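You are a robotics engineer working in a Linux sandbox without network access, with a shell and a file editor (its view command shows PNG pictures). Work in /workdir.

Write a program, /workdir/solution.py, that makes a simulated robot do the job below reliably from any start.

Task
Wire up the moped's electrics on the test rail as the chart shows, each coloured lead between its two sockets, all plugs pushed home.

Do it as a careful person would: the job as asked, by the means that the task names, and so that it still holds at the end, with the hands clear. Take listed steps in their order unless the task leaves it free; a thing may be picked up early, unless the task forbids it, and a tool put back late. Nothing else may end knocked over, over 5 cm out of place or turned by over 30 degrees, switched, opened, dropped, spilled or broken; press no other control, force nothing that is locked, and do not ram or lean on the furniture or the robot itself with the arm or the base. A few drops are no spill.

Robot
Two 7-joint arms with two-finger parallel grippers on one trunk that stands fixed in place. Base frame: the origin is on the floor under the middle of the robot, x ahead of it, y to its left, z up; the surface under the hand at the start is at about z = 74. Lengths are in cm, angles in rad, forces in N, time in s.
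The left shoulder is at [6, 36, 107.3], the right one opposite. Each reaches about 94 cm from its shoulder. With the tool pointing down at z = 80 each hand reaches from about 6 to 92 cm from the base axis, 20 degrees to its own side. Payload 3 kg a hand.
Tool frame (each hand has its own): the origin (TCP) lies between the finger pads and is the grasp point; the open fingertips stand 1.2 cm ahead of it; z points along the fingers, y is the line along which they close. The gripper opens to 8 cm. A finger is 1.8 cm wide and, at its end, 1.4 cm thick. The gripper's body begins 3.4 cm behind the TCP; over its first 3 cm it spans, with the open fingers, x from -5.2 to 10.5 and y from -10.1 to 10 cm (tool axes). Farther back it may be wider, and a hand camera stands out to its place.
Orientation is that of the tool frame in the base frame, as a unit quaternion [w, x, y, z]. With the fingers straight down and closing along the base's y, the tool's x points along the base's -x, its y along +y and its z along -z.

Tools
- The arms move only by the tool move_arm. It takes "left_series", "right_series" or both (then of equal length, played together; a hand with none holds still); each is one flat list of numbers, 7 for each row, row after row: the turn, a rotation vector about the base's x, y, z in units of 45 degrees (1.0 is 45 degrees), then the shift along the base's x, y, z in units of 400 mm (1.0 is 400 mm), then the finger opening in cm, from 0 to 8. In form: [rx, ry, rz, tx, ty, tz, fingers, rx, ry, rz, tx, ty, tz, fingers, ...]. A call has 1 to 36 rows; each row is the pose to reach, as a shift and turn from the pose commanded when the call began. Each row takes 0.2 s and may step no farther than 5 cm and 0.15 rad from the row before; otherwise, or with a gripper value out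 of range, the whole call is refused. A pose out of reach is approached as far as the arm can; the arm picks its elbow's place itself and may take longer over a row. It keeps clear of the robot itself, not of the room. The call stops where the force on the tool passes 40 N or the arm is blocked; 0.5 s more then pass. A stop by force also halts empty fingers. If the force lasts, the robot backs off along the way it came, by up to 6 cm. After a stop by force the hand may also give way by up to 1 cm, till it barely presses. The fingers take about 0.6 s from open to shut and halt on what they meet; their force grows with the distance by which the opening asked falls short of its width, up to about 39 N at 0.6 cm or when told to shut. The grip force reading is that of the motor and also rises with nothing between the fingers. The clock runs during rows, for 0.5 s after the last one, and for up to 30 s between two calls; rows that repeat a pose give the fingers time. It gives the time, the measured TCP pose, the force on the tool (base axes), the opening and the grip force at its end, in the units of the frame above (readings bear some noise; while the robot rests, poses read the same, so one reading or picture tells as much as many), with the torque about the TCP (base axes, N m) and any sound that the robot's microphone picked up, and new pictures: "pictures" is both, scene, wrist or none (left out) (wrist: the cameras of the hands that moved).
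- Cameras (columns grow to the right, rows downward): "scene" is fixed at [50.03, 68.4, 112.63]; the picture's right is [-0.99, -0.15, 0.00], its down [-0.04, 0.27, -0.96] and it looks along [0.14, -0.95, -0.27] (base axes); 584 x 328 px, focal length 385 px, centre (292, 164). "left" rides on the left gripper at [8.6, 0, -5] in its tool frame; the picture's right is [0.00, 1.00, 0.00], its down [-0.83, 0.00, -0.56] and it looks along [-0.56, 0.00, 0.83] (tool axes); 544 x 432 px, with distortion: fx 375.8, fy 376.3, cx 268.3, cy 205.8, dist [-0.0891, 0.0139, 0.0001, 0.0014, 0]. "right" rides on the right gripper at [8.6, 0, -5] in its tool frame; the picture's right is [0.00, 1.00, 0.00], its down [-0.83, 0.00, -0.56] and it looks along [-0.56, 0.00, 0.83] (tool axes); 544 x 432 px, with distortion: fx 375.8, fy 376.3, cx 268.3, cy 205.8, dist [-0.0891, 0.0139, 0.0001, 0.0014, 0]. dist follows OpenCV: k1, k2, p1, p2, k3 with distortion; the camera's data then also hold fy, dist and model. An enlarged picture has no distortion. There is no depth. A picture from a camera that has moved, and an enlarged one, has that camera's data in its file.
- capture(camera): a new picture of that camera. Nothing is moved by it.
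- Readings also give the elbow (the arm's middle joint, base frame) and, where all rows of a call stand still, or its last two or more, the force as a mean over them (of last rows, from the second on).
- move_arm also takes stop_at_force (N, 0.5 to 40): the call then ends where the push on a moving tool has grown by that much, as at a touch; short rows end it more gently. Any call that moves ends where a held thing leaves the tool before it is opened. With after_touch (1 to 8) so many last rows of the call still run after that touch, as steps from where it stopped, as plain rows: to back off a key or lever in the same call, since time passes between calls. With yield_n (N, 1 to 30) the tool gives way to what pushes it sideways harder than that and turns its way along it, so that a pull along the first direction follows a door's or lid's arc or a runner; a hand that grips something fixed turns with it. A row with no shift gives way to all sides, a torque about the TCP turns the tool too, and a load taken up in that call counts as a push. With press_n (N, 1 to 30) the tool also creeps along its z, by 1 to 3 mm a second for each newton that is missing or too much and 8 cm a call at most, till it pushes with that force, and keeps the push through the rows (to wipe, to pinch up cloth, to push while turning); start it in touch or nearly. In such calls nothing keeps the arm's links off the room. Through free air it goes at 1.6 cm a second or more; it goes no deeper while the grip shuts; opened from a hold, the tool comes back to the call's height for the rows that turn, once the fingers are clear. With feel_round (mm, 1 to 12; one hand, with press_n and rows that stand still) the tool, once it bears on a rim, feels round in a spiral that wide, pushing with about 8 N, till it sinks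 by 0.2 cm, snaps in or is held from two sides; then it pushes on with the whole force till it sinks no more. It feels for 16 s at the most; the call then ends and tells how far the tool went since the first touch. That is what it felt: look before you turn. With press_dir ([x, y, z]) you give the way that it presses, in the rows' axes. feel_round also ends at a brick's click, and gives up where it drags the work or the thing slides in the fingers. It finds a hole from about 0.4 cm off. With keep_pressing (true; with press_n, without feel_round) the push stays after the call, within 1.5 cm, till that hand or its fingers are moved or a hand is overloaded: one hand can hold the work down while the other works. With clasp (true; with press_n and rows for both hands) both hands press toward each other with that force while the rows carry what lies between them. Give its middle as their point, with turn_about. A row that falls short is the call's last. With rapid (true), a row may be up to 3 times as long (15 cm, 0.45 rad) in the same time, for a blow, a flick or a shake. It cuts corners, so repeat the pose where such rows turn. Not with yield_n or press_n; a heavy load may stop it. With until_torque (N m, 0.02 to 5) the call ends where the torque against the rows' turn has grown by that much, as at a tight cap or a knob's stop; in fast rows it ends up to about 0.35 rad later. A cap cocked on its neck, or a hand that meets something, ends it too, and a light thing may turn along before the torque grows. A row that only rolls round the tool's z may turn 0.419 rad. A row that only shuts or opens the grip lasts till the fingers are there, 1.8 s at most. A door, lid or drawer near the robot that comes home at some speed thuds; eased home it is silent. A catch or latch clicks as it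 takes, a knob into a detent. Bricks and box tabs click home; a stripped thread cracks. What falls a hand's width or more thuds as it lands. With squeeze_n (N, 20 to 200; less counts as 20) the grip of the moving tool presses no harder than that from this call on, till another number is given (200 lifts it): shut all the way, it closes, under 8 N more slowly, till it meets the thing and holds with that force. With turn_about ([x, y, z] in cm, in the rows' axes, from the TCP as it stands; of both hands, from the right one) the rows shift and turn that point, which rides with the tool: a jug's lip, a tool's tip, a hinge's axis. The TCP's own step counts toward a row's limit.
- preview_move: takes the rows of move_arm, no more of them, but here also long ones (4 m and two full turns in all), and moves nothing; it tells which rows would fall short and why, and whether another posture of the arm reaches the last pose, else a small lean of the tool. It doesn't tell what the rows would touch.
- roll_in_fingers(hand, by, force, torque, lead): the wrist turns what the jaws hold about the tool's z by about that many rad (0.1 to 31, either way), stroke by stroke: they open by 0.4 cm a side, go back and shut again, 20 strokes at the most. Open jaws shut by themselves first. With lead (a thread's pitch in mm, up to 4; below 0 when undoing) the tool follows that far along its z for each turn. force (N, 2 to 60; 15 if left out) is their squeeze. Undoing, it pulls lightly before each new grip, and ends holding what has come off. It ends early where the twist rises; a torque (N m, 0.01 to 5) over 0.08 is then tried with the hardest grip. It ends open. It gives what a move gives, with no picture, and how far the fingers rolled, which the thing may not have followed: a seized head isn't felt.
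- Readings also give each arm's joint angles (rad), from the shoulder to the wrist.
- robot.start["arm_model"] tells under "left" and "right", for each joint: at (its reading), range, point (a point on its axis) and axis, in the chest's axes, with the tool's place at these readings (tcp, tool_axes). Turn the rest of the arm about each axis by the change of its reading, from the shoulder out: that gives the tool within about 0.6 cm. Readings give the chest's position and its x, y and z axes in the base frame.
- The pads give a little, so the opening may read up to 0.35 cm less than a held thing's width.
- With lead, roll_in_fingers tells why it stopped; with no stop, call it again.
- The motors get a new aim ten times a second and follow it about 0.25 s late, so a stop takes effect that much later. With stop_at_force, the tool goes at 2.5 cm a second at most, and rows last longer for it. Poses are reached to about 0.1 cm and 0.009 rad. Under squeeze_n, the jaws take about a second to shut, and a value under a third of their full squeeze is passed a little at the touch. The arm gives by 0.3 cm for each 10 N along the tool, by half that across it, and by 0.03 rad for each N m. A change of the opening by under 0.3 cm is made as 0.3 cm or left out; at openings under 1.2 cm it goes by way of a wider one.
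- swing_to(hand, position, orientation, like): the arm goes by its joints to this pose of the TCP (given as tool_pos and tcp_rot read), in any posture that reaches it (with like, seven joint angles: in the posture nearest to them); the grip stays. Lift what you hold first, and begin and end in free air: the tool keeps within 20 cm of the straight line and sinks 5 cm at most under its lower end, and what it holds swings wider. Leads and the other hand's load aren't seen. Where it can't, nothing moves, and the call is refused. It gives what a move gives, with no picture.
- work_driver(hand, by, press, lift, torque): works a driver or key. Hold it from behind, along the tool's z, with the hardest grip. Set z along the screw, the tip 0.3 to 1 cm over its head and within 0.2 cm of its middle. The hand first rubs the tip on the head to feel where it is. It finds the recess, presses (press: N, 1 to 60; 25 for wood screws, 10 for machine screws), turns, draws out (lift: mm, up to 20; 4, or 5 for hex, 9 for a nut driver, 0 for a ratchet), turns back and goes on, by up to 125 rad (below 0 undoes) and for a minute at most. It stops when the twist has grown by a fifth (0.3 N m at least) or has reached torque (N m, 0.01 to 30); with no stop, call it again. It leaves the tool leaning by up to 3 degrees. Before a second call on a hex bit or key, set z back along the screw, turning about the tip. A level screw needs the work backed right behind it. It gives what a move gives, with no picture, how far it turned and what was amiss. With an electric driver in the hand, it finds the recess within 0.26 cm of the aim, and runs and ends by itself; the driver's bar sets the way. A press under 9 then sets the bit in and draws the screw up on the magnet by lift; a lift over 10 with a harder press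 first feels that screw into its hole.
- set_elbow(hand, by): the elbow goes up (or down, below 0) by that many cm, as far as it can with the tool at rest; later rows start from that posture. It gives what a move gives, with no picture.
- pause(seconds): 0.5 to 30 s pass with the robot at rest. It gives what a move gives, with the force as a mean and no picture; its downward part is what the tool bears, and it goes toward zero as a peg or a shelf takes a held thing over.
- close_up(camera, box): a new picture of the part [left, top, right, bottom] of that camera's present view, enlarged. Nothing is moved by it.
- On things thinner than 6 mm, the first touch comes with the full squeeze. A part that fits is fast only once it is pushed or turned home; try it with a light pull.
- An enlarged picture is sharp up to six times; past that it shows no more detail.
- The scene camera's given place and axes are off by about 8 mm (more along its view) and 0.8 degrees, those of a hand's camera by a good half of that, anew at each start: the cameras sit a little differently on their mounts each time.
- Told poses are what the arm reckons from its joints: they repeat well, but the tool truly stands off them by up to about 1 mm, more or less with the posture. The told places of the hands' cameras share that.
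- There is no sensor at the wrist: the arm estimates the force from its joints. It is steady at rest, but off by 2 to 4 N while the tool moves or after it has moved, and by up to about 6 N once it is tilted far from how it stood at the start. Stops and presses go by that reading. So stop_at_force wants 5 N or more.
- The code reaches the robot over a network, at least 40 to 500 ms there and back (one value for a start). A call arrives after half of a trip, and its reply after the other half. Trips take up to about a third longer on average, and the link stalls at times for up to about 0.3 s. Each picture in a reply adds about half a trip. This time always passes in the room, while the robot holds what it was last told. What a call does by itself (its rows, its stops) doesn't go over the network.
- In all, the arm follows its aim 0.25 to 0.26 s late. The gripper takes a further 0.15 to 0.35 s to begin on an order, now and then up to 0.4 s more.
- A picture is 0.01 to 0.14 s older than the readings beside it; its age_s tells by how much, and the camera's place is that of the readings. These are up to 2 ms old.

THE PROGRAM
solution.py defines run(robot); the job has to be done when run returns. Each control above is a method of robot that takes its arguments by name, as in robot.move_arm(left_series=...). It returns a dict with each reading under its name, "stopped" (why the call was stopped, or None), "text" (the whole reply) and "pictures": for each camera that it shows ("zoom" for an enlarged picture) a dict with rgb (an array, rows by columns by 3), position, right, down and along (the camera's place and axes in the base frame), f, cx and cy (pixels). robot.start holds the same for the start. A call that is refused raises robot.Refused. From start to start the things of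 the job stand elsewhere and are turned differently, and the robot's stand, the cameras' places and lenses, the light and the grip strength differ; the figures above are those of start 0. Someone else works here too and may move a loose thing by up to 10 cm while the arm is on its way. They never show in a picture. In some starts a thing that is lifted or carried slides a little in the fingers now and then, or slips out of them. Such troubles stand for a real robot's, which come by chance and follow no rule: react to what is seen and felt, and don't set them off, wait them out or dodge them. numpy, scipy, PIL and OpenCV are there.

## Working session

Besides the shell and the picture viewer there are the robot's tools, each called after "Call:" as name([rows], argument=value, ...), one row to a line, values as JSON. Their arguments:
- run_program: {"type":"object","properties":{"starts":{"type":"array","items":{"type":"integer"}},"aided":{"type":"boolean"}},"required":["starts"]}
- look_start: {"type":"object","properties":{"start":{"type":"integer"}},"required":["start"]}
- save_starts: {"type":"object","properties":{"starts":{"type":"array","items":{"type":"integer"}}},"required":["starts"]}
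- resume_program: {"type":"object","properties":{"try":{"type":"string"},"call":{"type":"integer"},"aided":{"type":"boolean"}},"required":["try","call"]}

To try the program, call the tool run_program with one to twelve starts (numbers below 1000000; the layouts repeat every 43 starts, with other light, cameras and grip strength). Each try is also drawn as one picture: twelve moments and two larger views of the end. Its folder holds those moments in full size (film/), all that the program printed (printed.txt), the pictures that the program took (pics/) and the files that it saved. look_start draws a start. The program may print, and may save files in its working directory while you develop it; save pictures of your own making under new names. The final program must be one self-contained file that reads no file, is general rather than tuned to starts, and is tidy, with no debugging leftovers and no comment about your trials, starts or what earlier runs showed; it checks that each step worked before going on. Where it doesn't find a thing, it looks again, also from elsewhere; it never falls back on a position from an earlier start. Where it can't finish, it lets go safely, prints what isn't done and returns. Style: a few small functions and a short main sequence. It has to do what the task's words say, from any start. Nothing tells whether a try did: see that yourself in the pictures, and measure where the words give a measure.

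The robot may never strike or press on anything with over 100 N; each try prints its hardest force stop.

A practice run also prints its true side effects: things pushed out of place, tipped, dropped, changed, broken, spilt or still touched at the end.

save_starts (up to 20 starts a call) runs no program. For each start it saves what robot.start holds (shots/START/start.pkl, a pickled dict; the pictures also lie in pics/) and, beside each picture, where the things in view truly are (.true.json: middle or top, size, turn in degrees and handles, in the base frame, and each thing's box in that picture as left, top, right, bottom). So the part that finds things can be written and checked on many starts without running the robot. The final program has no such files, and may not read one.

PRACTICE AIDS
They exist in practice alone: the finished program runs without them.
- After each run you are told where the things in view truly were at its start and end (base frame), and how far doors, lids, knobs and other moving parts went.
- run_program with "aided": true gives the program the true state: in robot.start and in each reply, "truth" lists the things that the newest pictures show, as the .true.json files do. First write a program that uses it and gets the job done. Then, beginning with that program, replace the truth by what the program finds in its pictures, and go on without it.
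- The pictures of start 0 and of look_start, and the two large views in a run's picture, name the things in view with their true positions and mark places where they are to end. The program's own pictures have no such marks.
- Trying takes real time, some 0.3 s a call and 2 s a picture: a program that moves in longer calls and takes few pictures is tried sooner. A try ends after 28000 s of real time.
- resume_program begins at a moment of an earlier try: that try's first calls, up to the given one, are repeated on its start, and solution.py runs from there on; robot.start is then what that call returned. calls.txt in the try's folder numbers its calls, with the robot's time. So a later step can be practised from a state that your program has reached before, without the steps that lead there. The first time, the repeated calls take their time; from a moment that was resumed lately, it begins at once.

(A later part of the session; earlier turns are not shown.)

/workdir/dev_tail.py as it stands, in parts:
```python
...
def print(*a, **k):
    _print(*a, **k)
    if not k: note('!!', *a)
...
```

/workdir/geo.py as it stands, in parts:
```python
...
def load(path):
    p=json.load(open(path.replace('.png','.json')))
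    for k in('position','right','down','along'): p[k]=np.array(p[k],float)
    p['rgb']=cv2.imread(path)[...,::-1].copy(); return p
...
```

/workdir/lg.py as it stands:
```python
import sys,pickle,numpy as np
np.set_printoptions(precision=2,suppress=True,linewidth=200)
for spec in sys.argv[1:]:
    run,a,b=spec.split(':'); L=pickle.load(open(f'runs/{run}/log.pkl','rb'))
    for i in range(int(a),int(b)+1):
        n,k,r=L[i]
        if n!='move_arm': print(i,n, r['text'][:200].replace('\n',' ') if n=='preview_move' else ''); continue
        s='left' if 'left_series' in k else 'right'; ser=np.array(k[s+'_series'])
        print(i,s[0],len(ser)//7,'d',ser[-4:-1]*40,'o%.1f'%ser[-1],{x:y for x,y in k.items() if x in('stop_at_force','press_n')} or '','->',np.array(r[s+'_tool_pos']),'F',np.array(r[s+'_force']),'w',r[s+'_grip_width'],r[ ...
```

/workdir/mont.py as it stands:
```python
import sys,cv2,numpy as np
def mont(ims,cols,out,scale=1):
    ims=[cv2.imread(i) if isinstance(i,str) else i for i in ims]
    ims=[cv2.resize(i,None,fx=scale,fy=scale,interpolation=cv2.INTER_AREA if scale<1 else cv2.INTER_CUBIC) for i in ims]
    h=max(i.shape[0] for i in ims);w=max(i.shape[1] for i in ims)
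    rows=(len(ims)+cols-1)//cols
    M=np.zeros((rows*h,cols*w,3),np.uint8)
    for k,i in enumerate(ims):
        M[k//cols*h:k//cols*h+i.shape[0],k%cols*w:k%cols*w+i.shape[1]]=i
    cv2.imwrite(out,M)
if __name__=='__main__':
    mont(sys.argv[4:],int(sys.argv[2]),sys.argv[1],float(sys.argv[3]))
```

```bash
cd /workdir && cat src/50_bench.py src/60_steps.py
```

```text
# ---------------------------------------------------------------- the leads on the bench

CELL = 0.15


def grown(mask, by):
    size = 2 * round(by / CELL) + 1
    return cv2.dilate(mask.astype(np.uint8), cv2.getStructuringElement(cv2.MORPH_ELLIPSE, (size, size))) > 0


def pieces(mask):
    return cv2.connectedComponents(mask.astype(np.uint8))[0] - 1


def without_specks(mask):
    _, labels, stats, _ = cv2.connectedComponentsWithStats(mask.astype(np.uint8))
    return mask & (stats[:, cv2.CC_STAT_AREA] * CELL ** 2 > 1.1)[labels]


class Bench:
    """A plan of the leads in front of the rail; each cell is taken from the picture that sees it most from above."""

    def __init__(self, views, rail, filled):
        self.views, self.rail, self.filled = views, rail, filled
        self.shares = [colour_shares(view, rail) for view in views]
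        self.out, self.left = np.mgrid[47.5:0.3:-CELL, -42:42:CELL]
        self.points = rail.place(self.out[..., None], self.left[..., None], TABLE_Z + 0.4)
        pixels = [view.pixels(self.points).astype(np.float32) for view in views]
        slants = np.array([np.where(view.shows(self.points, 8) & (at[..., 1] < FINGER_ROW),
                                    apart(self.points, view.eye), np.inf) for view, at in zip(views, pixels)])
        self.source = slants.argmin(0)
        self.plans = {colour: np.choose(self.source, [cv2.remap(shares[colour], at, None, cv2.INTER_LINEAR)
                                                      for shares, at in zip(self.shares, pixels)])
                      * np.isfinite(slants.min(0)) for colour in WIRING}
        self.masks = {colour: without_specks(plan > 0.25) for colour, plan in self.plans.items()}

    def cells(self, points):
        rows = np.round((self.out[0, 0] - self.rail.out(points)) / CELL).astype(int)
        columns = np.round((self.rail.left(points) - self.left[0, 0]) / CELL).astype(int)
        return np.clip(rows, 0, self.out.shape[0] - 1), np.clip(columns, 0, self.out.shape[1] - 1)

    def free_sockets(self, colour):
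        return [socket for socket in WIRING[colour] if socket not in self.filled]

    def others(self, colour):
        """Where the other leads are. Near the rail those in sockets hang above the bench, so they get a margin."""
        return np.any([mask | grown(mask, 0.8) & (self.out < 17) & (len(self.free_sockets(other)) < 2)
                       for other, mask in self.masks.items() if other != colour], 0)

    def guesses(self, colour):
        """Rough poses of whatever has a plug's shape."""
        x, y = np.mgrid[-24:25, -24:25] * CELL
        yaws, scores = np.radians(np.arange(-180, 180, 12)), []
        for yaw in yaws:
            along, across = x * np.cos(yaw) + y * np.sin(yaw), np.abs(y * np.cos(yaw) - x * np.sin(yaw))
            areas = [(0.8, (np.abs(along) < 1.2) & (across < 0.55)),
                     (0.2, (np.abs(along + 2.3) < 0.5) & (across < 0.2)),
                     (-0.5, (np.abs(along) < 1.2) & (np.abs(across - 1.15) < 0.2)),
                     (-0.3, (np.abs(along - 2.4) < 0.4) & (across < 0.5))]
            kernel = sum(weight * area / area.sum() for weight, area in areas)
            scores.append(cv2.filter2D(self.plans[colour], -1, kernel, borderType=cv2.BORDER_CONSTANT))
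        best, way = np.max(scores, 0), np.argmax(scores, 0)
        for socket in set(WIRING[colour]) & self.filled:
            best[apart(self.points, self.rail.sockets[socket]) < 2.8] = 0
        while best.max() > 0.4:
            cell = np.unravel_index(best.argmax(), best.shape)
            yield Plug(colour, at_height(self.points[cell], LYING_Z), self.rail.yaw + yaws[way[cell]])
            best[apart(self.points, self.points[cell]) < 1.3] = 0

    def plugs(self, colour):
        """The lead's loose plugs, from left to right."""
        fits, kept = [], []
        for _, guess in zip(range(4), self.guesses(colour)):
            source = self.source[self.cells(guess.centre)]
            fits += [fit_lying_plug(self.views[source], self.shares[source], Plug(colour, guess.centre, yaw))
                     for yaw in (guess.yaw, guess.yaw + np.pi)]
        for plug in sorted(fits, key=lambda plug: -plug.match):
            if plug.match > 0.5 and all(apart(plug.centre, other.centre) > 1.2 for other in kept):
                kept.append(plug)
        return sorted(kept[:len(self.free_sockets(colour))], key=lambda plug: -self.rail.left(plug.centre))

    def clash(self, colour, others, point, yaw, opening, length):
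        """The area of other leads, and of its own under the fingers, where the open fingers come down round a point."""
        half_width = opening / 2 + FINGER_THICKNESS + 0.2
        along, across = np.mgrid[-length / 2:length / 2:0.1, -half_width:half_width:0.1].reshape(2, -1, 1)
        cells = self.cells(point + along * heading(yaw) + across * heading(yaw + np.pi / 2))
        own = self.masks[colour][cells] & (np.abs(across[:, 0]) > opening / 2 + 0.1)
        return np.sum(others[cells] | own) * 0.1 ** 2

    def in_lane(self, colour, other):
        """Whether the lead lies where the other one will hang when it is plugged in."""
        high, low = self.rail.left(self.rail.sockets[WIRING[other]])
        lane = (self.out < LOOP_DEPTH + 1.5) & (self.left > low - 2) & (self.left < high + 2)
        return np.sum(self.masks[colour] & lane) * CELL ** 2 > 0.6

    def lies_on(self, colour, other):
        """Whether the lead crosses over the other one, which then shows in pieces."""
        under = self.masks[other]
        return pieces(under | grown(self.masks[colour] & grown(under, 0.8), 0.6) & grown(under, 0.8)) < pieces(under)

    def hems_in(self, colour, other):
        """Whether the lead crosses the other one and reaches farther out, so that the other would drag it along."""
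        mask, inner = self.masks[colour], self.masks[other]
        return np.any(grown(mask, 0.45) & inner) and self.out[mask].max() > self.out[inner].max()

    def trace(self, colour, start):
        """The length of cable from this point to each cell of the lead."""
        mask = self.masks[colour]
        way = (grown(mask, 0.3) | grown(mask, 1.2) & self.others(colour)).astype(np.uint8)
        lengths, reached = np.full(mask.shape, np.inf), (apart(self.points, start) < 0.8).astype(np.uint8)
        for count in range(int(LEAD_LENGTH / CELL)):
            shape = cv2.MORPH_CROSS if count % 2 else cv2.MORPH_RECT
            reached = cv2.dilate(reached, cv2.getStructuringElement(shape, (3, 3))) & way
            lengths[(reached > 0) & mask & np.isinf(lengths)] = 0.8 + count * CELL
        return lengths

    def cable_at(self, colour, point):
        """The middle and the heading of the stretch of cable round this point, or None if it is no plain stretch."""
        cable = self.points[self.masks[colour]]
        near = cable[apart(cable, point) < 1.4]
        if len(near) < 12:
            return None
        spreads, axes = np.linalg.eigh(np.cov(near[:, :2].T))
        if spreads[0] > 0.27 ** 2 or spreads[1] < 0.6 ** 2:
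            return None
        return near.mean(0), wrap(2 * (np.arctan2(axes[1, 1], axes[0, 1]) - self.rail.yaw)) / 2 + self.rail.yaw

    def far_end(self, colour):
        """The end of the lead that lies farthest along it from the rail, for when no plug can be made out."""
        points = self.points[self.masks[colour]]
        if not len(points):
            raise Trouble(f"the {colour} lead was not seen")
        anchors = [self.rail.sockets[socket] for socket in WIRING[colour] if socket in self.filled]
        start = points[(apart(points, anchors[0]) if anchors else self.rail.out(points)).argmin()]
        return points[np.nan_to_num(self.trace(colour, start)[self.masks[colour]], posinf=0).argmax()]

    def spots(self, colour, trail):
        """The places within easy reach to which the point of a lead that is trail cm from its end can be drawn."""
        spots = self.points[(self.out < 43.5) & (self.out > 12) & (np.abs(self.left) < 30)][::47]
        spots = spots[apart(spots[:, None], SHOULDERS).min(1) > LEAST_REACH]
        for socket in set(WIRING[colour]) & self.filled:
            strain = apart(spots, self.rail.sockets[socket]) - (LEAD_LENGTH - 10 - trail)
            spots = spots[strain <= max(strain.min(), 0)]
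        return spots

    def free_spot(self, colour, point, ends, trail):
        """Where to put this point of a lead, trail cm along it from these ends, so that they come to lie in the open.

        A short end rides along stiffly. A long one swings in behind the hand, and twists if it is pushed back.
        """
        spots, ends, limp = self.spots(colour, trail), np.array(ends)[:, None], np.clip((trail - 7) / 3, 0, 1)
        way = apart(spots, point)
        swung = limp * np.minimum(way / 40, 1)[:, None]
        behind = (ends - spots) * (trail / np.maximum(apart(ends, spots), trail + 0.1))[..., None]
        landed = spots + swung * behind + (1 - swung) * (ends - point)
        staying = self.others(colour) | self.masks[colour] & (trail < LEAD_LENGTH / 3)
        crowd = cv2.GaussianBlur(staying.astype(np.float32), (0, 0), 2.5 / CELL)

        def crowd_between(first, last):
            return crowd[self.cells(np.linspace(first, last, 15))].mean(0)

        out_enough = LOOP_DEPTH + 7 if len(self.free_sockets(colour)) == 2 else 17
        aside = self.rail.left(landed) - self.rail.left(self.rail.sockets[WIRING[colour]]).mean()
        pushed_back = np.maximum(apart(ends, point) - apart(ends, spots), 0)
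        cramped = np.maximum(EASY_REACH - apart(landed[..., None, :], SHOULDERS).min(2), 0)
        costs = 150 * crowd[self.cells(landed)] + 100 * crowd_between(landed, spots) + 0.15 * np.abs(aside) \
            + 2 * limp * pushed_back + 0.7 * cramped - 1.4 * np.minimum(self.rail.out(landed), out_enough)
        costs = costs.max(0) + (0.15 + 8 * crowd_between(point, spots)) * way
        return spots[np.argmin(costs + 1000 * (way < 0.6 * trail))]


def look_over(arms, filled, attempt):
    """Maps the bench, each hand its own half, from places that differ a little from one attempt to the next."""
    rail, shift, views = arms[0].rail, 2.5 * np.sin(2.2 * attempt), []
    for arm, other in sorted([arms, arms[::-1]], key=lambda pair: pair[0].sign * pair[0].position[1]):
        if arm.twisted:
            arm.park()
        for out in (11, 26):
            views.append(arm.look_at(rail.place(out, 15 * arm.sign + shift, TABLE_Z), 43, rail.yaw, np.radians(-18)))
            if hangs_on_hand(views[-1], rail):
                other.park()
                arm.shed()
                raise Trouble(f"a lead hung on the {arm.side} hand")
    return Bench(views, rail, filled)


# ---------------------------------------------------------------- taking, towing and plugging in

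def yaw_with_room(rail, point, yaw, tilt, leeway):
    """The heading nearest to yaw at which a hand at this point clears the rail and the plugs in it, or None."""
    for change in np.radians(np.arange(0, leeway + 1, 3)):
        trial = yaw - change * np.sign(wrap(yaw - rail.yaw))
        corners = point + hand_turn(trial, tilt).apply(HAND_CORNERS)
        if np.all(rail.out(corners) > np.where(corners[:, 2] < SOCKET_Z + 0.4, 3.6, 0.7)):
            return trial
    return None


def plan_grip(bench, plug):
    """The hand's heading and opening for this plug, or None if it cannot be taken cleanly."""
    point = at_height(plug.at(-GRIP_BACK), GRIP_Z)
    yaw = yaw_with_room(bench.rail, point, plug.yaw, TILT, 21)
    if yaw is None:
        return None
    opening = OPENING + 2 * abs(np.sin(plug.yaw - yaw))
    clash = bench.clash(plug.colour, bench.others(plug.colour), point, yaw, opening, 3.4)
    return (yaw, opening) if clash < 0.05 else None


def plan_pinch(bench, colour, end, wanted):
    """The freest place on the cable about wanted cm from this end: its point, that length, heading and opening."""
    lengths, others, places = bench.trace(colour, end), bench.others(colour), []
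    usable = (lengths > 3.5) & (lengths < wanted + 14) & (np.abs(bench.left) < 38)
    for point, length in zip(bench.points[usable][::5], lengths[usable][::5]):
        stretch = bench.cable_at(colour, point)
        yaw = stretch and yaw_with_room(bench.rail, at_height(stretch[0], PINCH_Z), stretch[1], 0, 36)
        if yaw is not None:
            point = at_height(stretch[0], PINCH_Z)
            for opening, finger_length, cost in [(OPENING, 3.4, 0), (1.4 + 2 * abs(np.sin(yaw - stretch[1])), 2.3, 2)]:
                cost += abs(length - wanted) + 50 * bench.clash(colour, others, point, yaw, opening, finger_length)
                places.append((cost, point, length, yaw, opening))
    if not places:
        raise Trouble(f"no place to take the {colour} lead by")
    return min(places, key=lambda place: place[0])[1:]


def close_on(arm, point, turn, least, most):
    """Comes down to the point and shuts the fingers on something of a width between least and most."""
    arm.travel(point + 4 * UP, turn)
    if arm.move(point + 0.4 * UP, step=0.6, stop_at_force=8):
        arm.move(point, step=0.1, stop_at_force=8)
    if arm.position[2] > point[2] + 0.25:
        raise Trouble("the fingers came down on something")
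    arm.move(opening=0)
    if not least < arm.width < most:
        raise Trouble(f"the fingers shut to {arm.width:.2f} cm, which is not what they came for")


def lift(arm):
    """Lifts what the hand holds over the other leads; if it is caught, it is put back."""
    low = arm.aim
    if not arm.move(at_height(low, CARRY_Z), step=2, stop_at_force=12):
        arm.move(low + 0.3 * UP, step=1, stop_at_force=12)
        raise Trouble("the lead was caught or slipped away as it was lifted")


def set_down(arm, spot, z):
    """Lays what the hand holds on the bench at this spot, or as near to it as it gets, and lets go."""
    arm.move(at_height(spot, CARRY_Z), step=2, stop_at_force=12)
    arm.move(at_height(arm.aim, z + 0.4), step=1, stop_at_force=8)
    arm.let_go()


def tow(arms, bench, colour, in_way, attempt):
    """Draws a lead to free ground by its cable: by the middle, or by one end if the other is beside it or plugged in."""
    rail, loose = bench.rail, len(bench.free_sockets(colour)) == 2
    ends = sorted([plug.centre for plug in bench.plugs(colour)] or [bench.far_end(colour)], key=rail.out)
    whole = loose and (in_way or len(ends) < 2 or apart(*ends) > 4)
    wanted = (LEAD_LENGTH / 2, LEAD_LENGTH / 2, 6, 13) if whole else (5, 5, 9, 13)
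    point, trail, yaw, opening = plan_pinch(bench, colour, ends[0], wanted[attempt % 4])
    spot, turn = bench.free_spot(colour, point, ends if trail > 16 else ends[:1], trail), hand_turn(yaw, 0)
    arm = arm_for(arms, [(point, turn), (at_height(spot, PINCH_Z), turn)]) or arm_for(arms, [(point, turn)])
    if arm is None:
        raise Trouble(f"neither hand reaches the {colour} lead")
    arm.travel(at_height(point, SAFE_Z), turn, opening)
    arm.travel(point + 7 * UP)
    stretch = Bench([arm.look()], arm.rail, bench.filled).cable_at(colour, point)
    if stretch is None:
        raise Trouble(f"the {colour} lead is not where it was")
    close_on(arm, at_height(stretch[0], PINCH_Z), turn, 0.08, 0.7)
    away = at_height(point - ends[0], 0) / apart(point, ends[0])
    away -= max(away @ rail.inward, 0) * rail.inward
    arm.travel(arm.aim + np.clip(43 - rail.out(point), 0, 4) * away + 2 * UP, stop_at_force=12)
    if not loose:
        lift(arm)
    set_down(arm, spot, PINCH_Z)


def home_pose(rail, socket):
    """Where the TCP is when a plug that sits as it was taken is home in this socket."""
    position = rail.sockets[socket] - (BODY_HALF + GRIP_BACK) * rail.inward + (GRIP_Z - LYING_Z) * UP
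    return position, hand_turn(rail.yaw, TILT)


def pick(arm, plug, yaw, opening):
    """Has a last look at the plug from close by, takes it and lifts it."""
    turn = hand_turn(yaw, TILT)
    above = at_height(plug.at(-GRIP_BACK), GRIP_Z) - turn.apply([0, 0, 7])
    arm.travel(at_height(above, SAFE_Z), turn, opening)
    arm.travel(above)
    view = arm.look()
    near = fit_lying_plug(view, colour_shares(view, arm.rail), plug)
    if near.match < 0.55 or apart(near.centre, plug.centre) > 0.9 or abs(wrap(near.yaw - plug.yaw)) > 0.35:
        raise Trouble(f"the {plug.colour} plug is not where it was")
    close_on(arm, at_height(near.centre - GRIP_BACK * heading(yaw), GRIP_Z), turn, 0.95, 1.36)
    lift(arm)


def carry(arm, socket):
    """Brings the held plug over the other leads to the front of its socket."""
    rail, (home, turn) = arm.rail, home_pose(arm.rail, socket)
    waypoint = rail.place(np.clip(rail.out(arm.aim), 12, 20), rail.left(home), CARRY_Z)
    arm.travel(waypoint, turn, step=2, slack=10)
    if not arm.reaches([(waypoint, turn), (home + 1.5 * rail.inward, turn)]):
        arm.travel(waypoint + 6 * UP, turn, step=2, slack=10)
        arm.swing(waypoint + 6 * UP, turn)
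    arm.travel(at_height(home - 2.6 * rail.inward, CARRY_Z), turn, step=2)


def press_again(arm, home):
    """Eases the held plug back in its socket and presses anew; tells whether it got all or most of the way."""
    if (home - arm.position) @ arm.rail.inward > PIN_LENGTH - 0.2:
        return False
    arm.travel(home - 0.9 * arm.rail.inward, step=0.3)
    return arm.press() or (home - arm.position) @ arm.rail.inward < 0.5


def insert(arm, colour, socket):
    """Sights the held plug against the socket, lines it up and pushes it in."""
    rail, (nominal, turn) = arm.rail, home_pose(arm.rail, socket)
    for higher in (0.04, 0.18, -0.1):
        arm.travel(nominal - 2.6 * rail.inward - 1.4 * UP, turn, step=1.5)
        view = arm.look(FINGER_BOX)
        expected = Plug(colour, arm.position + GRIP_BACK * rail.inward - (GRIP_Z - LYING_Z) * UP, rail.yaw)
        plug, hole = find_held_plug(view, rail, expected), find_hole(view, rail, socket, np.arange(-125, -54, 7))
        if plug.match < 0.7 or np.degrees(plug.pitch) > 6 or plug.centre[2] < expected.centre[2] - 0.55:
            raise Trouble(f"the {colour} plug sits badly in the fingers")
        level = Rotation.from_rotvec(plug.pitch * rail.leftward)
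        home = hole + higher * UP - level.apply(plug.at(BODY_HALF) - arm.position)
        arm.travel(home - (PIN_LENGTH + 0.5) * rail.inward, level * turn, step=1)
        arm.move(home, step=0.3, stop_at_force=12)
        if arm.snapped | arm.press() or press_again(arm, home):
            return
        arm.move(home - 2.6 * rail.inward, step=0.6)
    raise Trouble(f"the {colour} plug did not go into {SOCKETS[socket]}")


def release(arm):
    """Lets go of a plug in its socket and draws back along the fingers."""
    arm.move(opening=OPENING)
    arm.travel(arm.aim - arm.aim_turn.apply([0, 0, 6]), stop_at_force=14)


def deliver(arm, bench, colour, socket):
    """Leaves the held plug in its socket; if that fails, lays it down again."""
    try:
        carry(arm, socket)
        insert(arm, colour, socket)
    except Trouble:
        if arm.width > 0.1 and arm.move(at_height(arm.aim, CARRY_Z), stop_at_force=12):
            set_down(arm, bench.free_spot(colour, arm.position, [arm.position], 0), GRIP_Z)
        raise
    bench.filled.add(socket)
    release(arm)


def make_sure(arm, bench, socket):
    """Looks whether the plug is home. If it is not, it is pressed again, and failing that put in anew."""
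    rail, colour = arm.rail, next(colour for colour in WIRING if socket in WIRING[colour])
    for attempt in range(5):
        view = arm.look_at(rail.sockets[socket] - BODY_HALF * rail.inward, 18, rail.yaw, 0, MIDDLE_BOX)
        gap = find_gap(view, rail, colour, socket)
        if gap is None:
            bench.filled.discard(socket)
            raise Trouble(f"the {colour} plug is not in {SOCKETS[socket]}")
        if gap < HOME_GAP:
            return
        home, turn = home_pose(rail, socket)
        close_on(arm, home - gap * rail.inward - 0.4 * UP, turn, 0.95, 1.36)
        if attempt % 2 == 0 and gap < PIN_LENGTH - 0.3:
            arm.travel(arm.aim - np.clip(0.9 - gap, 0, 0.5) * rail.inward, step=0.3)
            arm.press()
            release(arm)
        else:
            arm.travel(arm.aim - (2.6 - gap) * rail.inward, step=0.3)
            bench.filled.discard(socket)
            deliver(arm, bench, colour, socket)
    raise Trouble(f"the {colour} plug was not seen home in {SOCKETS[socket]}")


def plug_in(arms, bench, plug, socket):
    """Takes this plug to its socket; tells whether it could be taken as it lies."""
    grip, (home, turn) = plan_grip(bench, plug), home_pose(bench.rail, socket)
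    arm = grip and arm_for(arms, [(at_height(plug.centre, z), hand_turn(grip[0], TILT)) for z in (SAFE_Z, GRIP_Z)]
                           + [(home + 1.5 * bench.rail.inward, turn)])
    if arm is None:
        return False
    pick(arm, plug, *grip)
    deliver(arm, bench, plug.colour, socket)
    make_sure(arm, bench, socket)
    return True
```

```bash
cd /workdir && cat src/70_main.py dev_tail.py; J=1 python3 lg.py 020_start24:432:452 | cut -c1-260
```

```text
# ---------------------------------------------------------------- the job

class Record:
    """For each lead: how often it was towed, and how many steps and grabs have gone by since it last got on."""

    def __init__(self):
        self.tows, self.steps, self.grabs = Counter(), Counter(), Counter()


def next_lead(bench, record):
    """The lead to go on with, and whether it is only to be towed out of the way."""
    loose = [colour for colour in WIRING if len(bench.free_sockets(colour)) == 2]
    begun = [colour for colour in WIRING if len(bench.free_sockets(colour)) == 1]
    untowed, movable = [[colour for colour in loose if record.tows[colour] < most] for most in (1, 3)]

    def in_way(colour):
        return [other for other in movable if other != colour and colour in loose
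                and (bench.in_lane(other, colour) or other in untowed and bench.lies_on(other, colour))]

    def outermost(colour):
        outer = [other for other in untowed if bench.hems_in(other, colour)]
        return outermost(outer[0]) if outer else colour

    colour = min(begun + loose, key=lambda colour: (record.steps[colour] // 5, len(in_way(colour))))
    if in_way(colour):
        return outermost(in_way(colour)[0]), True
    trapped = any(bench.in_lane(colour, other) and bench.lies_on(other, colour) for other in WIRING if other not in loose)
    return colour, colour in movable and trapped


def next_plug(bench, colour, towed):
    """The plug to put in next, with its socket. Of two, the one ahead goes first, so that the other stays uncovered."""
    plugs, sockets = bench.plugs(colour), bench.free_sockets(colour)
    if len(plugs) < (1 if towed else len(sockets)):
        return None
    way = bench.rail.left(bench.rail.sockets[sockets]).mean() - np.mean([bench.rail.left(plug.centre) for plug in plugs])
    return (plugs[0], sockets[0]) if way > 0 else (plugs[-1], sockets[-1])


def take_step(arms, bench, record):
    """Puts one plug in. If its lead is in the way, lies badly or has failed twice running, tows that instead."""
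    colour, tow_only = next_lead(bench, record)
    record.steps[colour] += 1
    record.grabs[colour] += 1
    choice = None if tow_only or record.grabs[colour] > 2 else next_plug(bench, colour, record.tows[colour])
    if choice and plug_in(arms, bench, *choice):
        record.steps[colour] = record.grabs[colour] = 0
        return
    record.tows[colour] += 1
    record.grabs[colour] = 0
    tow(arms, bench, colour, tow_only, record.tows[colour] - 1)
    record.steps[colour] -= tow_only


def check_all(arms, bench, home):
    """Makes sure of every plug once more, and notes the sockets whose plugs are home."""
    home.clear()
    for arm, other, sockets in [(arms[0], arms[1], range(5)), (arms[1], arms[0], range(5, 10))]:
        other.park()
        for socket in bench.filled.intersection(sockets):
            with going_on(arms):
                make_sure(arm, bench, socket)
                home.add(socket)


@contextmanager
def going_on(arms):
    """After a setback the hands let go and rise, and the work goes on."""
    try:
        yield
    except (Trouble, arms[0].robot.Refused) as trouble:
        print("Setback:", trouble)
        for arm in arms:
            arm.let_go()


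def wire_up(arms, home):
    """Works step by step until all plugs have been seen home, or the steps are used up."""
    filled, record = set(), Record()
    for step in range(MOST_STEPS):
        with going_on(arms):
            bench = look_over(arms, filled, step)
            if len(filled) < len(SOCKETS):
                take_step(arms, bench, record)
            if len(filled) == len(SOCKETS):
                check_all(arms, bench, home)
        if len(home) == len(SOCKETS):
            return
    if filled:
        check_all(arms, bench, home)


def run(robot):
    left, right = arms = [Arm(robot, "left"), Arm(robot, "right")]
    home = set()
    with going_on(arms):
        right.park()
        rail = find_rail(left)
        survey(left, rail)
        left.park()
        survey(right, rail)
        wire_up(arms, home)
    for arm in arms:
        with going_on(arms):
            arm.park()
    missing = [name for socket, name in enumerate(SOCKETS) if socket not in home]
    print("Not done: no plug was seen home in " + ", ".join(missing) if missing else "All ten plugs are home.")


# ---- development logging (not part of the final program)
import pickle, functools, time
np.set_printoptions(precision=2, suppress=True, linewidth=200)
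_LOG = []
_CLOCK = [0]
def note(*a): print(f"[{len(_LOG)} {_CLOCK[0]:.0f}s]", *a, file=open('notes.txt', 'a'))
class Logged:
    def __init__(s, robot): s._r = robot; _LOG.append(('start', {}, robot.start))
    def __getattr__(s, n):
        a = getattr(s._r, n)
        if n in ('start', 'Refused'): return a
        def f(**k):
            r = a(**k); _LOG.append((n, k, r)); _CLOCK[0] = r.get('clock') or _CLOCK[0]
            if r.get('stopped') and 'stop_at_force' not in k: note('   STOP', r['stopped'][:110])
            if n == 'preview_move' and 'fall short' in r['text']: note('   preview', list(k)[0][:5], r['text'][:160].replace('\n', ' '))
            return r
        return f
def _s(v):
    if isinstance(v, Plug): return f"{v.colour}({v.centre[0]:.1f},{v.centre[1]:.1f},{np.degrees(v.yaw):.0f}d,p{np.degrees(v.pitch):.1f},m{v.match:.2f})"
    if isinstance(v, Arm): return v.side
    if isinstance(v, (tuple, list)): return '(' + ' '.join(_s(x) for x in v if not isinstance(x, (Bench, View, Rail, Counter, Rotation))) + ')'
    if isinstance(v, float): return f"{v:.2f}"
    return str(v)
def _trace(name, extra=None, args=True):
    g = globals()[name]
    def f(*a):
        try: r = g(*a)
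        except Trouble as e: raise
        note(name, _s(a) if args else '', '->', _s(r), extra(a, r) if extra else ''); return r
    globals()[name] = f
_BENCH = []
def _cam(v): return [k['camera'] for n, k, r in _LOG[-12:] if n == 'capture' and any(p is v.picture for p in r['pictures'].values())]
_lo = look_over
def look_over(arm, filled, attempt):
    b = _lo(arm, filled, attempt); _BENCH.append((len(_LOG), [(v.picture, [a.mount for a in arm if a.side in _cam(v)][0]) for v in b.views], 0, b.rail.middle, b.rail.yaw, set(filled))); note('--- step', attempt, sorted(filled)); return b
for _n in ('next_lead', 'next_plug', 'plan_grip', 'plan_pinch'): _trace(_n, args=False)
_trace('close_on', lambda a, r: f"w {a[0].width} dz {a[0].position[2] - a[1][2]:.2f}", False)
_trace('find_held_plug', lambda a, r: r.centre - a[2].centre, False)
_trace('set_down')
_trace('find_gap', lambda a, r: a[3], False)
_trace('insert', lambda a, r: f"{a[0].position - home_pose(a[0].rail, a[2])[0]} F{a[0].force}")
_press = Arm.press
def _p(s):
    x, sn = s.position[0], s.snapped; r = _press(s); note('press', f"moved {s.position[0] - x:.2f} snap {sn},{r}"); return r
Arm.press = _p
_swing = Arm.swing
def _sw(s, p, t):
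    _swing(s, p, t); note('swing', s.side, p, s.position, s.width)
Arm.swing = _sw
_print = print
def print(*a, **k):
    _print(*a, **k)
    if not k: note('!!', *a)
_run = run
def run(robot):
    try: _run(Logged(robot))
    finally:
        note('end cpu', round(time.process_time())); pickle.dump(_LOG, open('log.pkl', 'wb')); pickle.dump(_BENCH, open('bench.pkl', 'wb'))
432 r 10 d [0. 0. 0.] o0.0 {'press_n': 28} -> [ 77.76 -23.01  78.89] F [-0.7  0.3  1.2] w 1.18 37.1 STOP snap [ 0.7  0.9 -0.5  1.6  0.8  0.4 -0.3]
433 r 1 d [0. 0. 0.] o2.4  -> [ 77.76 -23.01  78.89] F [-0.7  0.7  1.5] w 2.38 0.1   [ 0.7  0.9 -0.5  1.6  0.8  0.4 -0.3]
434 r 2 d [-2.14 -0.01  5.61] o2.4 {'stop_at_force': 14} -> [ 75.65 -23.01  84.45] F [-0.4 -1.5 -0.5] w 2.38 0.1   [ 0.7  0.8 -0.6  1.8  0.7  0.4 -0.3]
435 r 3 d [ 1.19 -0.28  3.48] o2.4  -> [ 76.83 -23.33  87.98] F [ 0.5  0.3 -1.8] w 2.38 0.1   [ 0.6  0.9 -0.6  1.4  0.6  1.  -0.1]
436 close_up 
437 r 2 d [0.   0.   4.03] o2.4  -> [ 76.81 -23.35  91.99] F [-0.7 -0.6 -0.6] w 2.38 0.2   [ 0.7  0.8 -0.7  1.4  0.5  1.1 -0.1]
438 r 11 d [-30.82 -22.67  16.  ] o2.4  -> [ 46.06 -45.87 107.94] F [ 1.7  1.  -0.9] w 2.38 0.2   [ 0.7 -0.6 -0.8  2.5 -0.5  1.2  0.2]
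439 l 13 d [ 30.83 -32.58 -19.6 ] o2.4  -> [76.89 13.34 88.42] F [-0.6  0.8 -0.6] w 2.38 0.1   [ 2.9 -1.1 -2.2  1.3 -0.9  1.2  0.7]
440 close_up 
441 l 2 d [ 0.01 -5.16 -0.01] o2.4  -> [76.77  8.24 88.33] F [-0.6  1.1  0.6] w 2.38 0.0   [ 2.9 -1.4 -1.7  1.1 -1.4  1.5  0.8]
442 close_up 
443 l 2 d [ 0.07 -5.2   0.03] o2.4  -> [76.78  7.93 88.39] F [0.9 1.  0.1] w 2.38 0.1   [ 2.9 -1.5 -1.6  1.1 -1.5  1.6  0.8]
444 close_up 
445 l 3 d [  0.16 -10.09   0.01] o2.4  -> [76.77  7.9  88.4 ] F [1.3 1.9 0.5] w 2.38 0.1   [ 2.9 -1.6 -1.5  1.1 -1.6  1.6  0.8]
446 close_up 
447 l 1 d [0. 0. 0.] o4.5  -> [76.77  7.91 88.38] F [1.4 1.9 0.5] w 4.48 0.2   [ 2.9 -1.6 -1.5  1.1 -1.6  1.6  0.8]
448 l 1 d [0.  0.  3.6] o4.5 {'stop_at_force': 12} -> [76.79  8.05 91.29] F [-0.4 -0.1 -0.7] w 4.48 0.1   [ 2.9 -1.5 -1.6  1.1 -1.5  1.6  0.8]
449 l 4 d [  0.2  -15.26  -3.6 ] o2.4  -> [76.81  7.96 91.17] F [ 0.2 -0.1 -0.7] w 2.38 0.0   [ 2.9 -1.5 -1.6  1.1 -1.5  1.6  0.8]
450 close_up 
451 l 13 d [-30.81  38.04  16.83] o2.4  -> [ 46.04  46.   108.05] F [-0.5  0.1 -0.5] w 2.38 0.0   [ 1.3 -1.4 -1.1  2.4 -1.1  1.8  0.7]
452 swing_to 
```

```bash
cd /workdir && J=1 python3 lg.py 020_start24:0:460 | grep -E "^[0-9]+ (l|swing)" | cut -c1-200 | tail -75 | awk '{print}' | cut -c1-190 | sed -n '1,75p' | grep -n "" | tail -40; cat jt.py; python3 - <<'E'
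import pickle,glob
L=pickle.load(open(glob.glob('/workdir/*/020_start24/log.pkl')[0],'rb'))
print(L[0][2]['arm_model']['left'])
E
```

```text
36:287 l 11 d [ 17.41 -39.01  -0.02] o2.4  -> [ 63.4    7.09 108.02] F [-1.8  0.2  0.9] w 2.39 0.0   [0.3 0.5 0.1 1.3 0.1 1.6 0.5]
37:289 l 4 d [-14.99  -0.14  -0.02] o2.4  -> [ 48.48   6.78 107.98] F [0.3 0.7 1.1] w 2.39 0.0   [0.3 0.1 0.2 1.9 0.2 1.4 0.5]
38:291 l 10 d [-2.45 39.15  0.03] o2.4  -> [ 46.    46.01 107.96] F [0.4 0.7 0.5] w 2.39 0.1   [-0.  -0.4 -0.2  2.5 -0.1  1.1 -0.2]
39:318 l 12 d [ 17.44 -41.07  -0.01] o2.4  -> [ 63.44   5.06 107.96] F [ 0.  -0.6  0.3] w 2.39 0.0   [0.3 0.5 0.1 1.3 0.1 1.6 0.5]
40:320 l 4 d [-15.    -0.15   0.  ] o2.4  -> [ 48.4    4.77 107.96] F [-0.2  0.5  0.2] w 2.39 0.0   [0.4 0.1 0.2 1.9 0.2 1.4 0.5]
41:322 l 11 d [-2.42 41.19  0.03] o2.4  -> [ 46.01  46.   107.96] F [-1.1  0.8  1.2] w 2.39 0.0   [ 0.  -0.4 -0.2  2.5 -0.1  1.1 -0.2]
42:349 l 12 d [ 17.44 -43.06  -0.01] o2.4  -> [ 63.44   2.87 108.01] F [-1.4  0.9  1.1] w 2.39 0.1   [0.4 0.6 0.1 1.2 0.1 1.7 0.5]
43:351 l 4 d [-15.    -0.06  -0.02] o2.4  -> [ 48.45   2.82 107.9 ] F [0.7 1.  0.7] w 2.39 0.1   [0.4 0.1 0.2 1.9 0.2 1.4 0.6]
44:355 l 15 d [  6.27   3.14 -15.94] o2.4  -> [54.72  6.11 92.  ] F [-0.3 -0.7  1. ] w 2.39 0.1   [ 1.7  1.  -1.3  1.8  0.7  1.4  2.1]
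45:356 l 3 d [  0.    -0.05 -10.06] o2.4  -> [54.68  5.94 82.  ] F [0.1 1.3 0.4] w 2.39 0.2   [ 1.6  1.1 -1.2  1.8  0.8  1.3  2.1]
46:358 l 2 d [-1.56  3.12 -2.51] o2.4  -> [53.1   9.06 79.48] F [-1.6  1.1  0.1] w 2.39 0.0   [ 1.6  1.1 -1.1  1.9  0.9  1.2  2. ]
47:359 l 7 d [ 0.02  0.01 -3.61] o2.4 {'stop_at_force': 8} -> [53.11  8.98 75.84] F [0.3 1.  0.7] w 2.39 0.1   [ 1.6  1.2 -1.1  1.9  0.9  1.1  2. ]
48:360 l 5 d [ 0.   0.  -0.4] o2.4 {'stop_at_force': 8} -> [53.12  9.04 75.48] F [-0.5  0.5  1. ] w 2.39 0.1   [ 1.6  1.2 -1.1  1.9  0.9  1.1  2. ]
49:361 l 1 d [0. 0. 0.] o0.0  -> [53.12  9.04 75.48] F [-0.5  0.6  1. ] w 1.18 36.6   [ 1.6  1.2 -1.1  1.9  0.9  1.1  2. ]
50:362 l 4 d [0.   0.   6.55] o0.0 {'stop_at_force': 12} -> [53.12  9.02 82.02] F [-1.7 -0.2 -0.4] w 1.18 37.1   [ 1.6  1.1 -1.2  1.9  0.8  1.2  2. ]
51:363 l 15 d [ 6.54 -6.15  0.  ] o0.0  -> [59.65  2.89 82.07] F [ 0.3 -0.4 -0.2] w 1.18 37.4   [ 1.4  0.8 -0.7  2.1  0.8  0.3  0.1]
52:365 l 8 d [15.61  0.11 -0.03] o0.0  -> [75.27  3.06 82.  ] F [-1.   0.4  0.1] w 1.18 37.3   [ 1.   1.1 -0.7  1.5  0.7  0.5  0.1]
53:366 l 3 d [ 0.01 -0.01 -4.13] o0.0  -> [75.3   3.05 77.86] F [-0.4  1.3 -1.7] w 1.18 36.4   [ 1.   1.1 -0.6  1.4  0.7  0.5  0.1]
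54:368 l 2 d [1.36 0.06 1.02] o0.0  -> [76.62  3.06 78.86] F [ 0.7  0.6 -0.7] w 1.18 36.5   [ 1.   1.1 -0.6  1.4  0.7  0.5  0.2]
55:369 l 7 d [1.81 0.03 0.01] o0.0 {'stop_at_force': 12} -> [77.86  3.06 78.77] F [ 0.8  0.5 -1.8] w 1.18 36.2 STOP  [ 0.9  1.2 -0.6  1.3  0.7  0.5  0.2]
56:370 l 10 d [0. 0. 0.] o0.0 {'press_n': 28} -> [78.3   3.08 78.83] F [-30.3   2.5  -1.5] w 1.18 36.9  snap [ 0.9  1.2 -0.6  1.3  0.7  0.6  0.2]
57:371 l 1 d [-0.58 -0.11 -0.13] o0.0  -> [78.29  3.08 78.83] F [-11.9   0.   -3.7] w 1.18 36.9   [ 0.9  1.2 -0.6  1.3  0.7  0.6  0.2]
58:372 l 1 d [0. 0. 0.] o2.4  -> [78.29  3.07 78.84] F [0.3 0.2 0.5] w 2.38 0.0   [ 0.9  1.2 -0.6  1.3  0.7  0.6  0.2]
59:373 l 2 d [-2.1   0.    5.62] o2.4 {'stop_at_force': 14} -> [76.6   3.27 84.76] F [ 0.3  1.6 -0.4] w 2.38 0.0   [ 1.   1.  -0.7  1.4  0.7  0.6  0.2]
60:374 l 3 d [ 0.31 -0.23  3.64] o2.4  -> [76.88  3.05 88.34] F [-0.5  0.9 -0.3] w 2.38 0.0   [ 0.8  1.1 -0.6  1.   0.6  1.2  0.2]
61:376 l 7 d [-13.48   4.3   19.59] o2.4  -> [ 63.46   7.32 107.94] F [-0.7  0.4 -0.5] w 2.38 0.0   [ 0.9  0.6 -0.7  1.3  0.5  1.7  0.2]
62:378 l 4 d [-15.02  -0.09   0.01] o2.4  -> [ 48.43   7.21 107.88] F [-0.3  1.7 -0.9] w 2.38 0.0   [ 1.3  0.1 -0.7  2.   0.2  1.4  0.5]
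63:384 l 10 d [-2.42 38.77  0.07] o2.4  -> [ 45.96  46.03 108.01] F [-0.5  0.1  1.6] w 2.38 0.0   [ 0.8 -0.7 -0.9  2.4 -0.6  1.2  0.2]
64:411 l 12 d [ 17.46 -41.86  -0.03] o2.4  -> [ 63.5    4.13 107.9 ] F [-0.5  0.4  0.8] w 2.38 0.1   [ 1.   0.7 -0.8  1.2  0.5  1.7  0.3]
65:413 l 4 d [-15.02  -0.09   0.03] o2.4  -> [ 48.5    4.02 108.02] F [-1.   1.2  0.6] w 2.38 0.0   [ 1.4  0.2 -0.9  1.9  0.3  1.4  0.5]
66:415 l 11 d [-2.46 41.96  0.01] o2.4  -> [ 46.03  46.05 108.02] F [-0.5 -0.4  0. ] w 2.38 0.1   [ 0.9 -0.8 -1.   2.4 -0.6  1.3  0.3]
67:439 l 13 d [ 30.83 -32.58 -19.6 ] o2.4  -> [76.89 13.34 88.42] F [-0.6  0.8 -0.6] w 2.38 0.1   [ 2.9 -1.1 -2.2  1.3 -0.9  1.2  0.7]
68:441 l 2 d [ 0.01 -5.16 -0.01] o2.4  -> [76.77  8.24 88.33] F [-0.6  1.1  0.6] w 2.38 0.0   [ 2.9 -1.4 -1.7  1.1 -1.4  1.5  0.8]
69:443 l 2 d [ 0.07 -5.2   0.03] o2.4  -> [76.78  7.93 88.39] F [0.9 1.  0.1] w 2.38 0.1   [ 2.9 -1.5 -1.6  1.1 -1.5  1.6  0.8]
70:445 l 3 d [  0.16 -10.09   0.01] o2.4  -> [76.77  7.9  88.4 ] F [1.3 1.9 0.5] w 2.38 0.1   [ 2.9 -1.6 -1.5  1.1 -1.6  1.6  0.8]
71:447 l 1 d [0. 0. 0.] o4.5  -> [76.77  7.91 88.38] F [1.4 1.9 0.5] w 4.48 0.2   [ 2.9 -1.6 -1.5  1.1 -1.6  1.6  0.8]
72:448 l 1 d [0.  0.  3.6] o4.5 {'stop_at_force': 12} -> [76.79  8.05 91.29] F [-0.4 -0.1 -0.7] w 4.48 0.1   [ 2.9 -1.5 -1.6  1.1 -1.5  1.6  0.8]
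73:449 l 4 d [  0.2  -15.26  -3.6 ] o2.4  -> [76.81  7.96 91.17] F [ 0.2 -0.1 -0.7] w 2.38 0.0   [ 2.9 -1.5 -1.6  1.1 -1.5  1.6  0.8]
74:451 l 13 d [-30.81  38.04  16.83] o2.4  -> [ 46.04  46.   108.05] F [-0.5  0.1 -0.5] w 2.38 0.0   [ 1.3 -1.4 -1.1  2.4 -1.1  1.8  0.7]
75:452 swing_to 
import pickle,numpy as np,glob,sys
np.set_printoptions(precision=1,suppress=True,linewidth=200)
for d in sorted(glob.glob(f'runs/{sys.argv[1]}*')):
    L=pickle.load(open(d+'/log.pkl','rb')); print(d); last={}
    for i,(n,k,r) in enumerate(L):
        if n not in('move_arm','swing_to'): continue
        s='left' if 'left_series' in k or k.get('hand')=='left' else 'right'; j=np.array(r[s+'_joint angles']); st=(abs(j[2])>1.4,abs(j[4])>1.7)
        if s in last and st[0]!=last[s][0][0]: print(' ',i,s[0],n[:2],last[s][1].round(0),last[s][2],'->',np.array(r[s+'_tool_pos']).round(0),j)
        last[s]=(st,np.array(r[s+'_tool_pos']),j)
{'at': [0.37385, -0.14416, 0.09861, 2.22687, 0.01501, 1.05627, 0.46391], 'range': [[-2.86234, 2.86234], [-1.72788, 1.72788], [-2.86234, 2.86234], [0.10472, 3.03687], [-2.86234, 2.86234], [-0.57596, 3.12414], [-3.64774, 2.07694]], 'point': [[6.0, 36.0, 0.0], [6.0, 36.0, 0.0], [1.78, 37.66, 31.27], [9.04, 33.93, 32.45], [42.53, 17.04, 20.81], [42.53, 17.04, 20.81], [50.43, 13.1, 10.13]], 'axis': [[0.0, 0.0, -1.0], [0.3652, 0.9309, 0.0], [0.1337, -0.0524, -0.9896], [0.4542, 0.8908, 0.0142], [-0.7795, 0.3897, 0.4904], [0.4477, 0.8942, 0.0011], [-0.0023, -0.0001, 1.0]], 'slides': [False, False, False, False, False, False, False], 'tcp': [50.45, 13.1, 0.13], 'tool_axes': [[-1.0, 0.0003, -0.0023], [0.0003, 1.0, 0.0001], [0.0023, 0.0001, -1.0]]}
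```

```bash
cd /workdir && cat t15.py fh.py t16.py t14.py; cat runs/020_start29/notes.txt | grep -n -E "find_held|press|insert|!!" | head -40 | cut -c1-200
```

```text
from prog import *
import pickle,t8,glob,sys
from mont import mont
from show import lab
np.set_printoptions(precision=2,suppress=True,linewidth=200,sign=' ')
ims=[]
for spec in sys.argv[2:]:
    run,idx=spec.split(':'); L=pickle.load(open(f'runs/{run}/log.pkl','rb')); M=t8.mounts(L); print(run,{s:M[s][1]*[1,1,1,57,57,57] for s in M})
    for a in map(int,idx.split(',')):
        i=max(i for i,(n,k,r) in enumerate(L[:a+1]) if n=='close_up' and k['box'][3]>420); n,k,r=L[i]
        s=k['camera']; rail=Rail(M[s][0].middle,M[s][0].yaw); v=View(r['pictures']['zoom'],M[s][1]); P=np.array(L[i-1][2][s+'_tool_pos'])
        e=Plug('x',P+GRIP_BACK*rail.inward-(GRIP_Z-LYING_Z)*UP,rail.yaw); p=find_held_plug(v,rail,e)
        print(i,s,p.centre-e.centre,round(np.degrees(p.pitch),1),round(p.match,2),L[i-1][2][s+'_grip_width'])
        im=np.clip(lab(i,r['pictures']['zoom'])*1.8,0,255).astype(np.uint8)
        for q in v.pixels(np.r_[p.circle(-1.3,.64),p.circle(1.3,.64)[2:11]]): cv2.circle(im,tuple(q.round().astype(int)),2,(255,0,255),-1)
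        ims.append(im[:,90:450])
mont(ims,int(sys.argv[1]),'tmp/a.png',0.85)
import sys,re
run,pat=sys.argv[1:3]
print(run+':'+','.join(re.match(r'\[(\d+)',l)[1] for l in open(f'runs/{run}/notes.txt') if 'find_held' in l and re.search(pat,l)))
import pickle,t8,glob,sys,numpy as np
import prog as N
sys.path.insert(0,'old'); import prog_v3 as O
np.set_printoptions(precision=2,suppress=True,linewidth=200,sign=' ')
n_=0; R=[]
for d in sorted(sum([glob.glob(f'runs/{p}*') for p in sys.argv[1:]],[])):
    L=pickle.load(open(d+'/log.pkl','rb')); M=t8.mounts(L)
    for i,(n,k,r) in enumerate(L):
        if n=='close_up' and k['box'] in (O.FINGER_BOX,N.FINGER_BOX):
            s=k['camera']; out=[]
            for m in (O,N):
                rail=m.Rail(M[s][0].middle,M[s][0].yaw); v=m.View(r['pictures']['zoom'],M[s][1]); P=np.array(L[i-1][2][s+'_tool_pos'])
                sock=int(np.abs(rail.sockets[:,1]-P[1]).argmin())
                e=m.Plug('x',P+m.GRIP_BACK*rail.inward-(m.GRIP_Z-m.LYING_Z)*m.UP,rail.yaw)
                p=m.find_held_plug(v,rail,e); h=m.find_hole(v,rail,sock,np.arange(-125,-54,7)); out.append((p.centre-e.centre,np.degrees(p.pitch),p.match,h-rail.sockets[sock]))
            a,b=out; n_+=1; R.append((a[2],b[2],*(b[0]-a[0]),b[1]-a[1],*(b[3]-a[3])[1:]))
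            if min(a[2],b[2])<0.72 or np.abs(a[0]-b[0])[1:].max()>0.07 or abs(a[1]-b[1])>1.5 or np.abs(a[3]-b[3]).max()>0.05:
                print(d[5:],i,s[0],*['%s p%4.1f m%.2f %s |'%(x[0],x[1],x[2],x[3][1:]) for x in out])
R=np.array(R); print(n_,np.median(R,0),R.std(0))
from prog import *
import pickle,t8,glob,sys
np.set_printoptions(precision=2,suppress=True,linewidth=200,sign=' ')
rows=[]
for d in sorted(sum([glob.glob(f'runs/{p}*') for p in sys.argv[1:]],[])):
    L=pickle.load(open(d+'/log.pkl','rb')); M=t8.mounts(L)
    for i,(n,k,r) in enumerate(L):
        if n=='close_up' and k['box']==FINGER_BOX and i+3<len(L) and 'press_n' in L[i+3][1]:
            s=k['camera']; rail=Rail(M[s][0].middle,M[s][0].yaw); v=View(r['pictures']['zoom'],M[s][1])
            P=[np.array(L[i+j][2][s+'_tool_pos']) for j in(-1,1,2,3)]
            Q=[Rotation.from_quat(np.roll(L[i+j][2][s+'_tcp_rot'],-1)) for j in(-1,1,2,3)]
            sock=int(np.abs(rail.sockets[:,1]-P[0][1]).argmin())
            e=Plug('x',P[0]+GRIP_BACK*rail.inward-(GRIP_Z-LYING_Z)*UP,rail.yaw)
            plug,hole=find_held_plug(v,rail,e),find_hole(v,rail,sock,np.arange(-125,-54,7))
            tipl=Q[0].inv().apply(plug.at(BODY_HALF+PIN_LENGTH)-P[0])
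            tips=[p+q.apply(tipl)-hole for p,q in zip(P,Q)]
            rows.append((d[5:],i,s[0],sock,np.degrees(plug.pitch),plug.match,plug.centre-e.centre,hole-rail.sockets[sock],tips[2],tips[3],'snap' in L[i+3][2]['text']))
pickle.dump(rows,open('tmp/ins.pkl','wb'))
for r in rows:
    if not r[-1]: print(r[0],r[1],r[2],r[3],'p%4.1f m%.2f'%r[4:6],'held',r[6],'hole',r[7][1:],'tip',r[8],r[9])
sn=np.array([r[-1] for r in rows]); g=np.array([r[8][0] for r in rows]); hz=np.array([r[6][2] for r in rows]); p=np.array([r[4] for r in rows]); tz=np.array([r[8][2]+r[7][2] for r in rows])
for name,m in [('mouth',g<0.55),('free',g>=0.55),('low grip',hz<-0.22),('good grip',hz>=-0.22),('pitch>1.5',p>1.5),('tz<-.1',tz<-0.1),('tz -.1..-.05',(tz>=-.1)&(tz<-.05)),('tz>-.05',tz>=-.05)]: print(name,m.sum(),'nosnap',(m&~sn).sum(),'mouth',(m&(g<0.55)).sum())
6:[51 60s] find_held_plug  -> blue(70.5,13.1,0d,p-1.0,m1.00) [-0.19 -0.05  0.03]
7:[55 67s] press moved 0.41 snap False,True
8:[55 67s] insert (left blue 1) -> None [ 0.16 -0.05 -0.01] F[-11.5  -1.4  -0.1]
15:[82 103s] find_held_plug  -> blue(70.5,18.3,0d,p-0.7,m1.00) [-0.1  -0.06  0.09]
16:[86 110s] press moved 0.18 snap False,True
17:[86 110s] insert (left blue 0) -> None [-0.02 -0.09 -0.04] F[-14.6   2.6   4.1]
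63:[246 413s] find_held_plug  -> green(70.6,-7.5,-0d,p0.3,m0.99) [ 0.    0.14 -0.01]
64:[250 420s] press moved 0.50 snap False,True
65:[250 420s] insert (right green 5) -> None [-0.01 -0.04 -0.  ] F[-12.5   0.5  -2.1]
73:[279 464s] find_held_plug  -> green(70.9,3.0,-0d,p-0.3,m0.93) [ 0.2   0.14 -0.07]
74:[283 471s] press moved 0.51 snap False,True
75:[283 471s] insert (right green 3) -> None [-0.08 -0.05  0.01] F[-11.7   2.5  -3.1]
83:[311 510s] find_held_plug  -> white(70.5,-12.7,-0d,p0.3,m1.00) [-0.1   0.1   0.01]
84:[315 517s] press moved 0.37 snap False,True
85:[315 517s] insert (right white 6) -> None [ 0.13 -0.02 -0.02] F[-12.6   1.9  -1.3]
99:[365 599s] find_held_plug  -> white(70.6,-23.0,-0d,p0.0,m1.00) [-0.1   0.12  0.02]
100:[369 606s] press moved 1.12 snap False,True
101:[369 606s] insert (right white 8) -> None [ 0.16 -0.03  0.03] F[-9.2  2.5 -2.1]
108:[396 645s] find_held_plug  -> yellow(70.5,8.1,-0d,p-0.5,m1.00) [-0.1   0.1  -0.03]
109:[400 652s] press moved 0.75 snap False,True
110:[400 652s] insert (right yellow 2) -> None [ 0.31 -0.04  0.12] F[-10.9   4.4  -2.5]
117:[427 694s] find_held_plug  -> yellow(70.7,-2.3,-0d,p-6.7,m1.00) [-0.01  0.12 -0.51]
118:[431 701s] press moved 0.75 snap False,False
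119:[434 705s] press moved 0.79 snap False,False
120:[434 705s] insert (right yellow 4) -> None [ 0.38 -0.32  1.18] F[-9.5  1.1 -4.1]
122:[438 711s] !! Setback: the yellow plug is not in FEED
129:[459 744s] !! Setback: the fingers shut to 0.00 cm, which is not what they came for
135:[478 774s] !! Setback: the fingers shut to 0.00 cm, which is not what they came for
141:[497 804s] !! Setback: the fingers shut to 0.00 cm, which is not what they came for
147:[516 835s] !! Setback: the fingers shut to 0.00 cm, which is not what they came for
153:[541 876s] find_held_plug  -> red(70.5,-28.3,-0d,p-0.5,m1.00) [-0.1   0.1  -0.31]
154:[545 883s] press moved 0.58 snap False,False
155:[548 887s] press moved 0.07 snap False,False
156:[548 887s] insert (right red 9) -> None [ 0.13 -0.03  0.53] F[-11.4  -0.1   0.2]
159:[559 903s] press moved 0.59 snap False,False
162:[573 922s] find_held_plug  -> red(70.8,-28.2,-0d,p0.0,m1.00) [0.2  0.16 0.12]
163:[577 928s] press moved 0.32 snap False,False
164:[580 933s] press moved 0.16 snap False,False
165:[583 935s] find_held_plug  -> red(71.1,-28.4,-0d,p-4.5,m1.00) [-0.5   0.12 -0.15]
166:[587 941s] press moved 0.59 snap False,False
```

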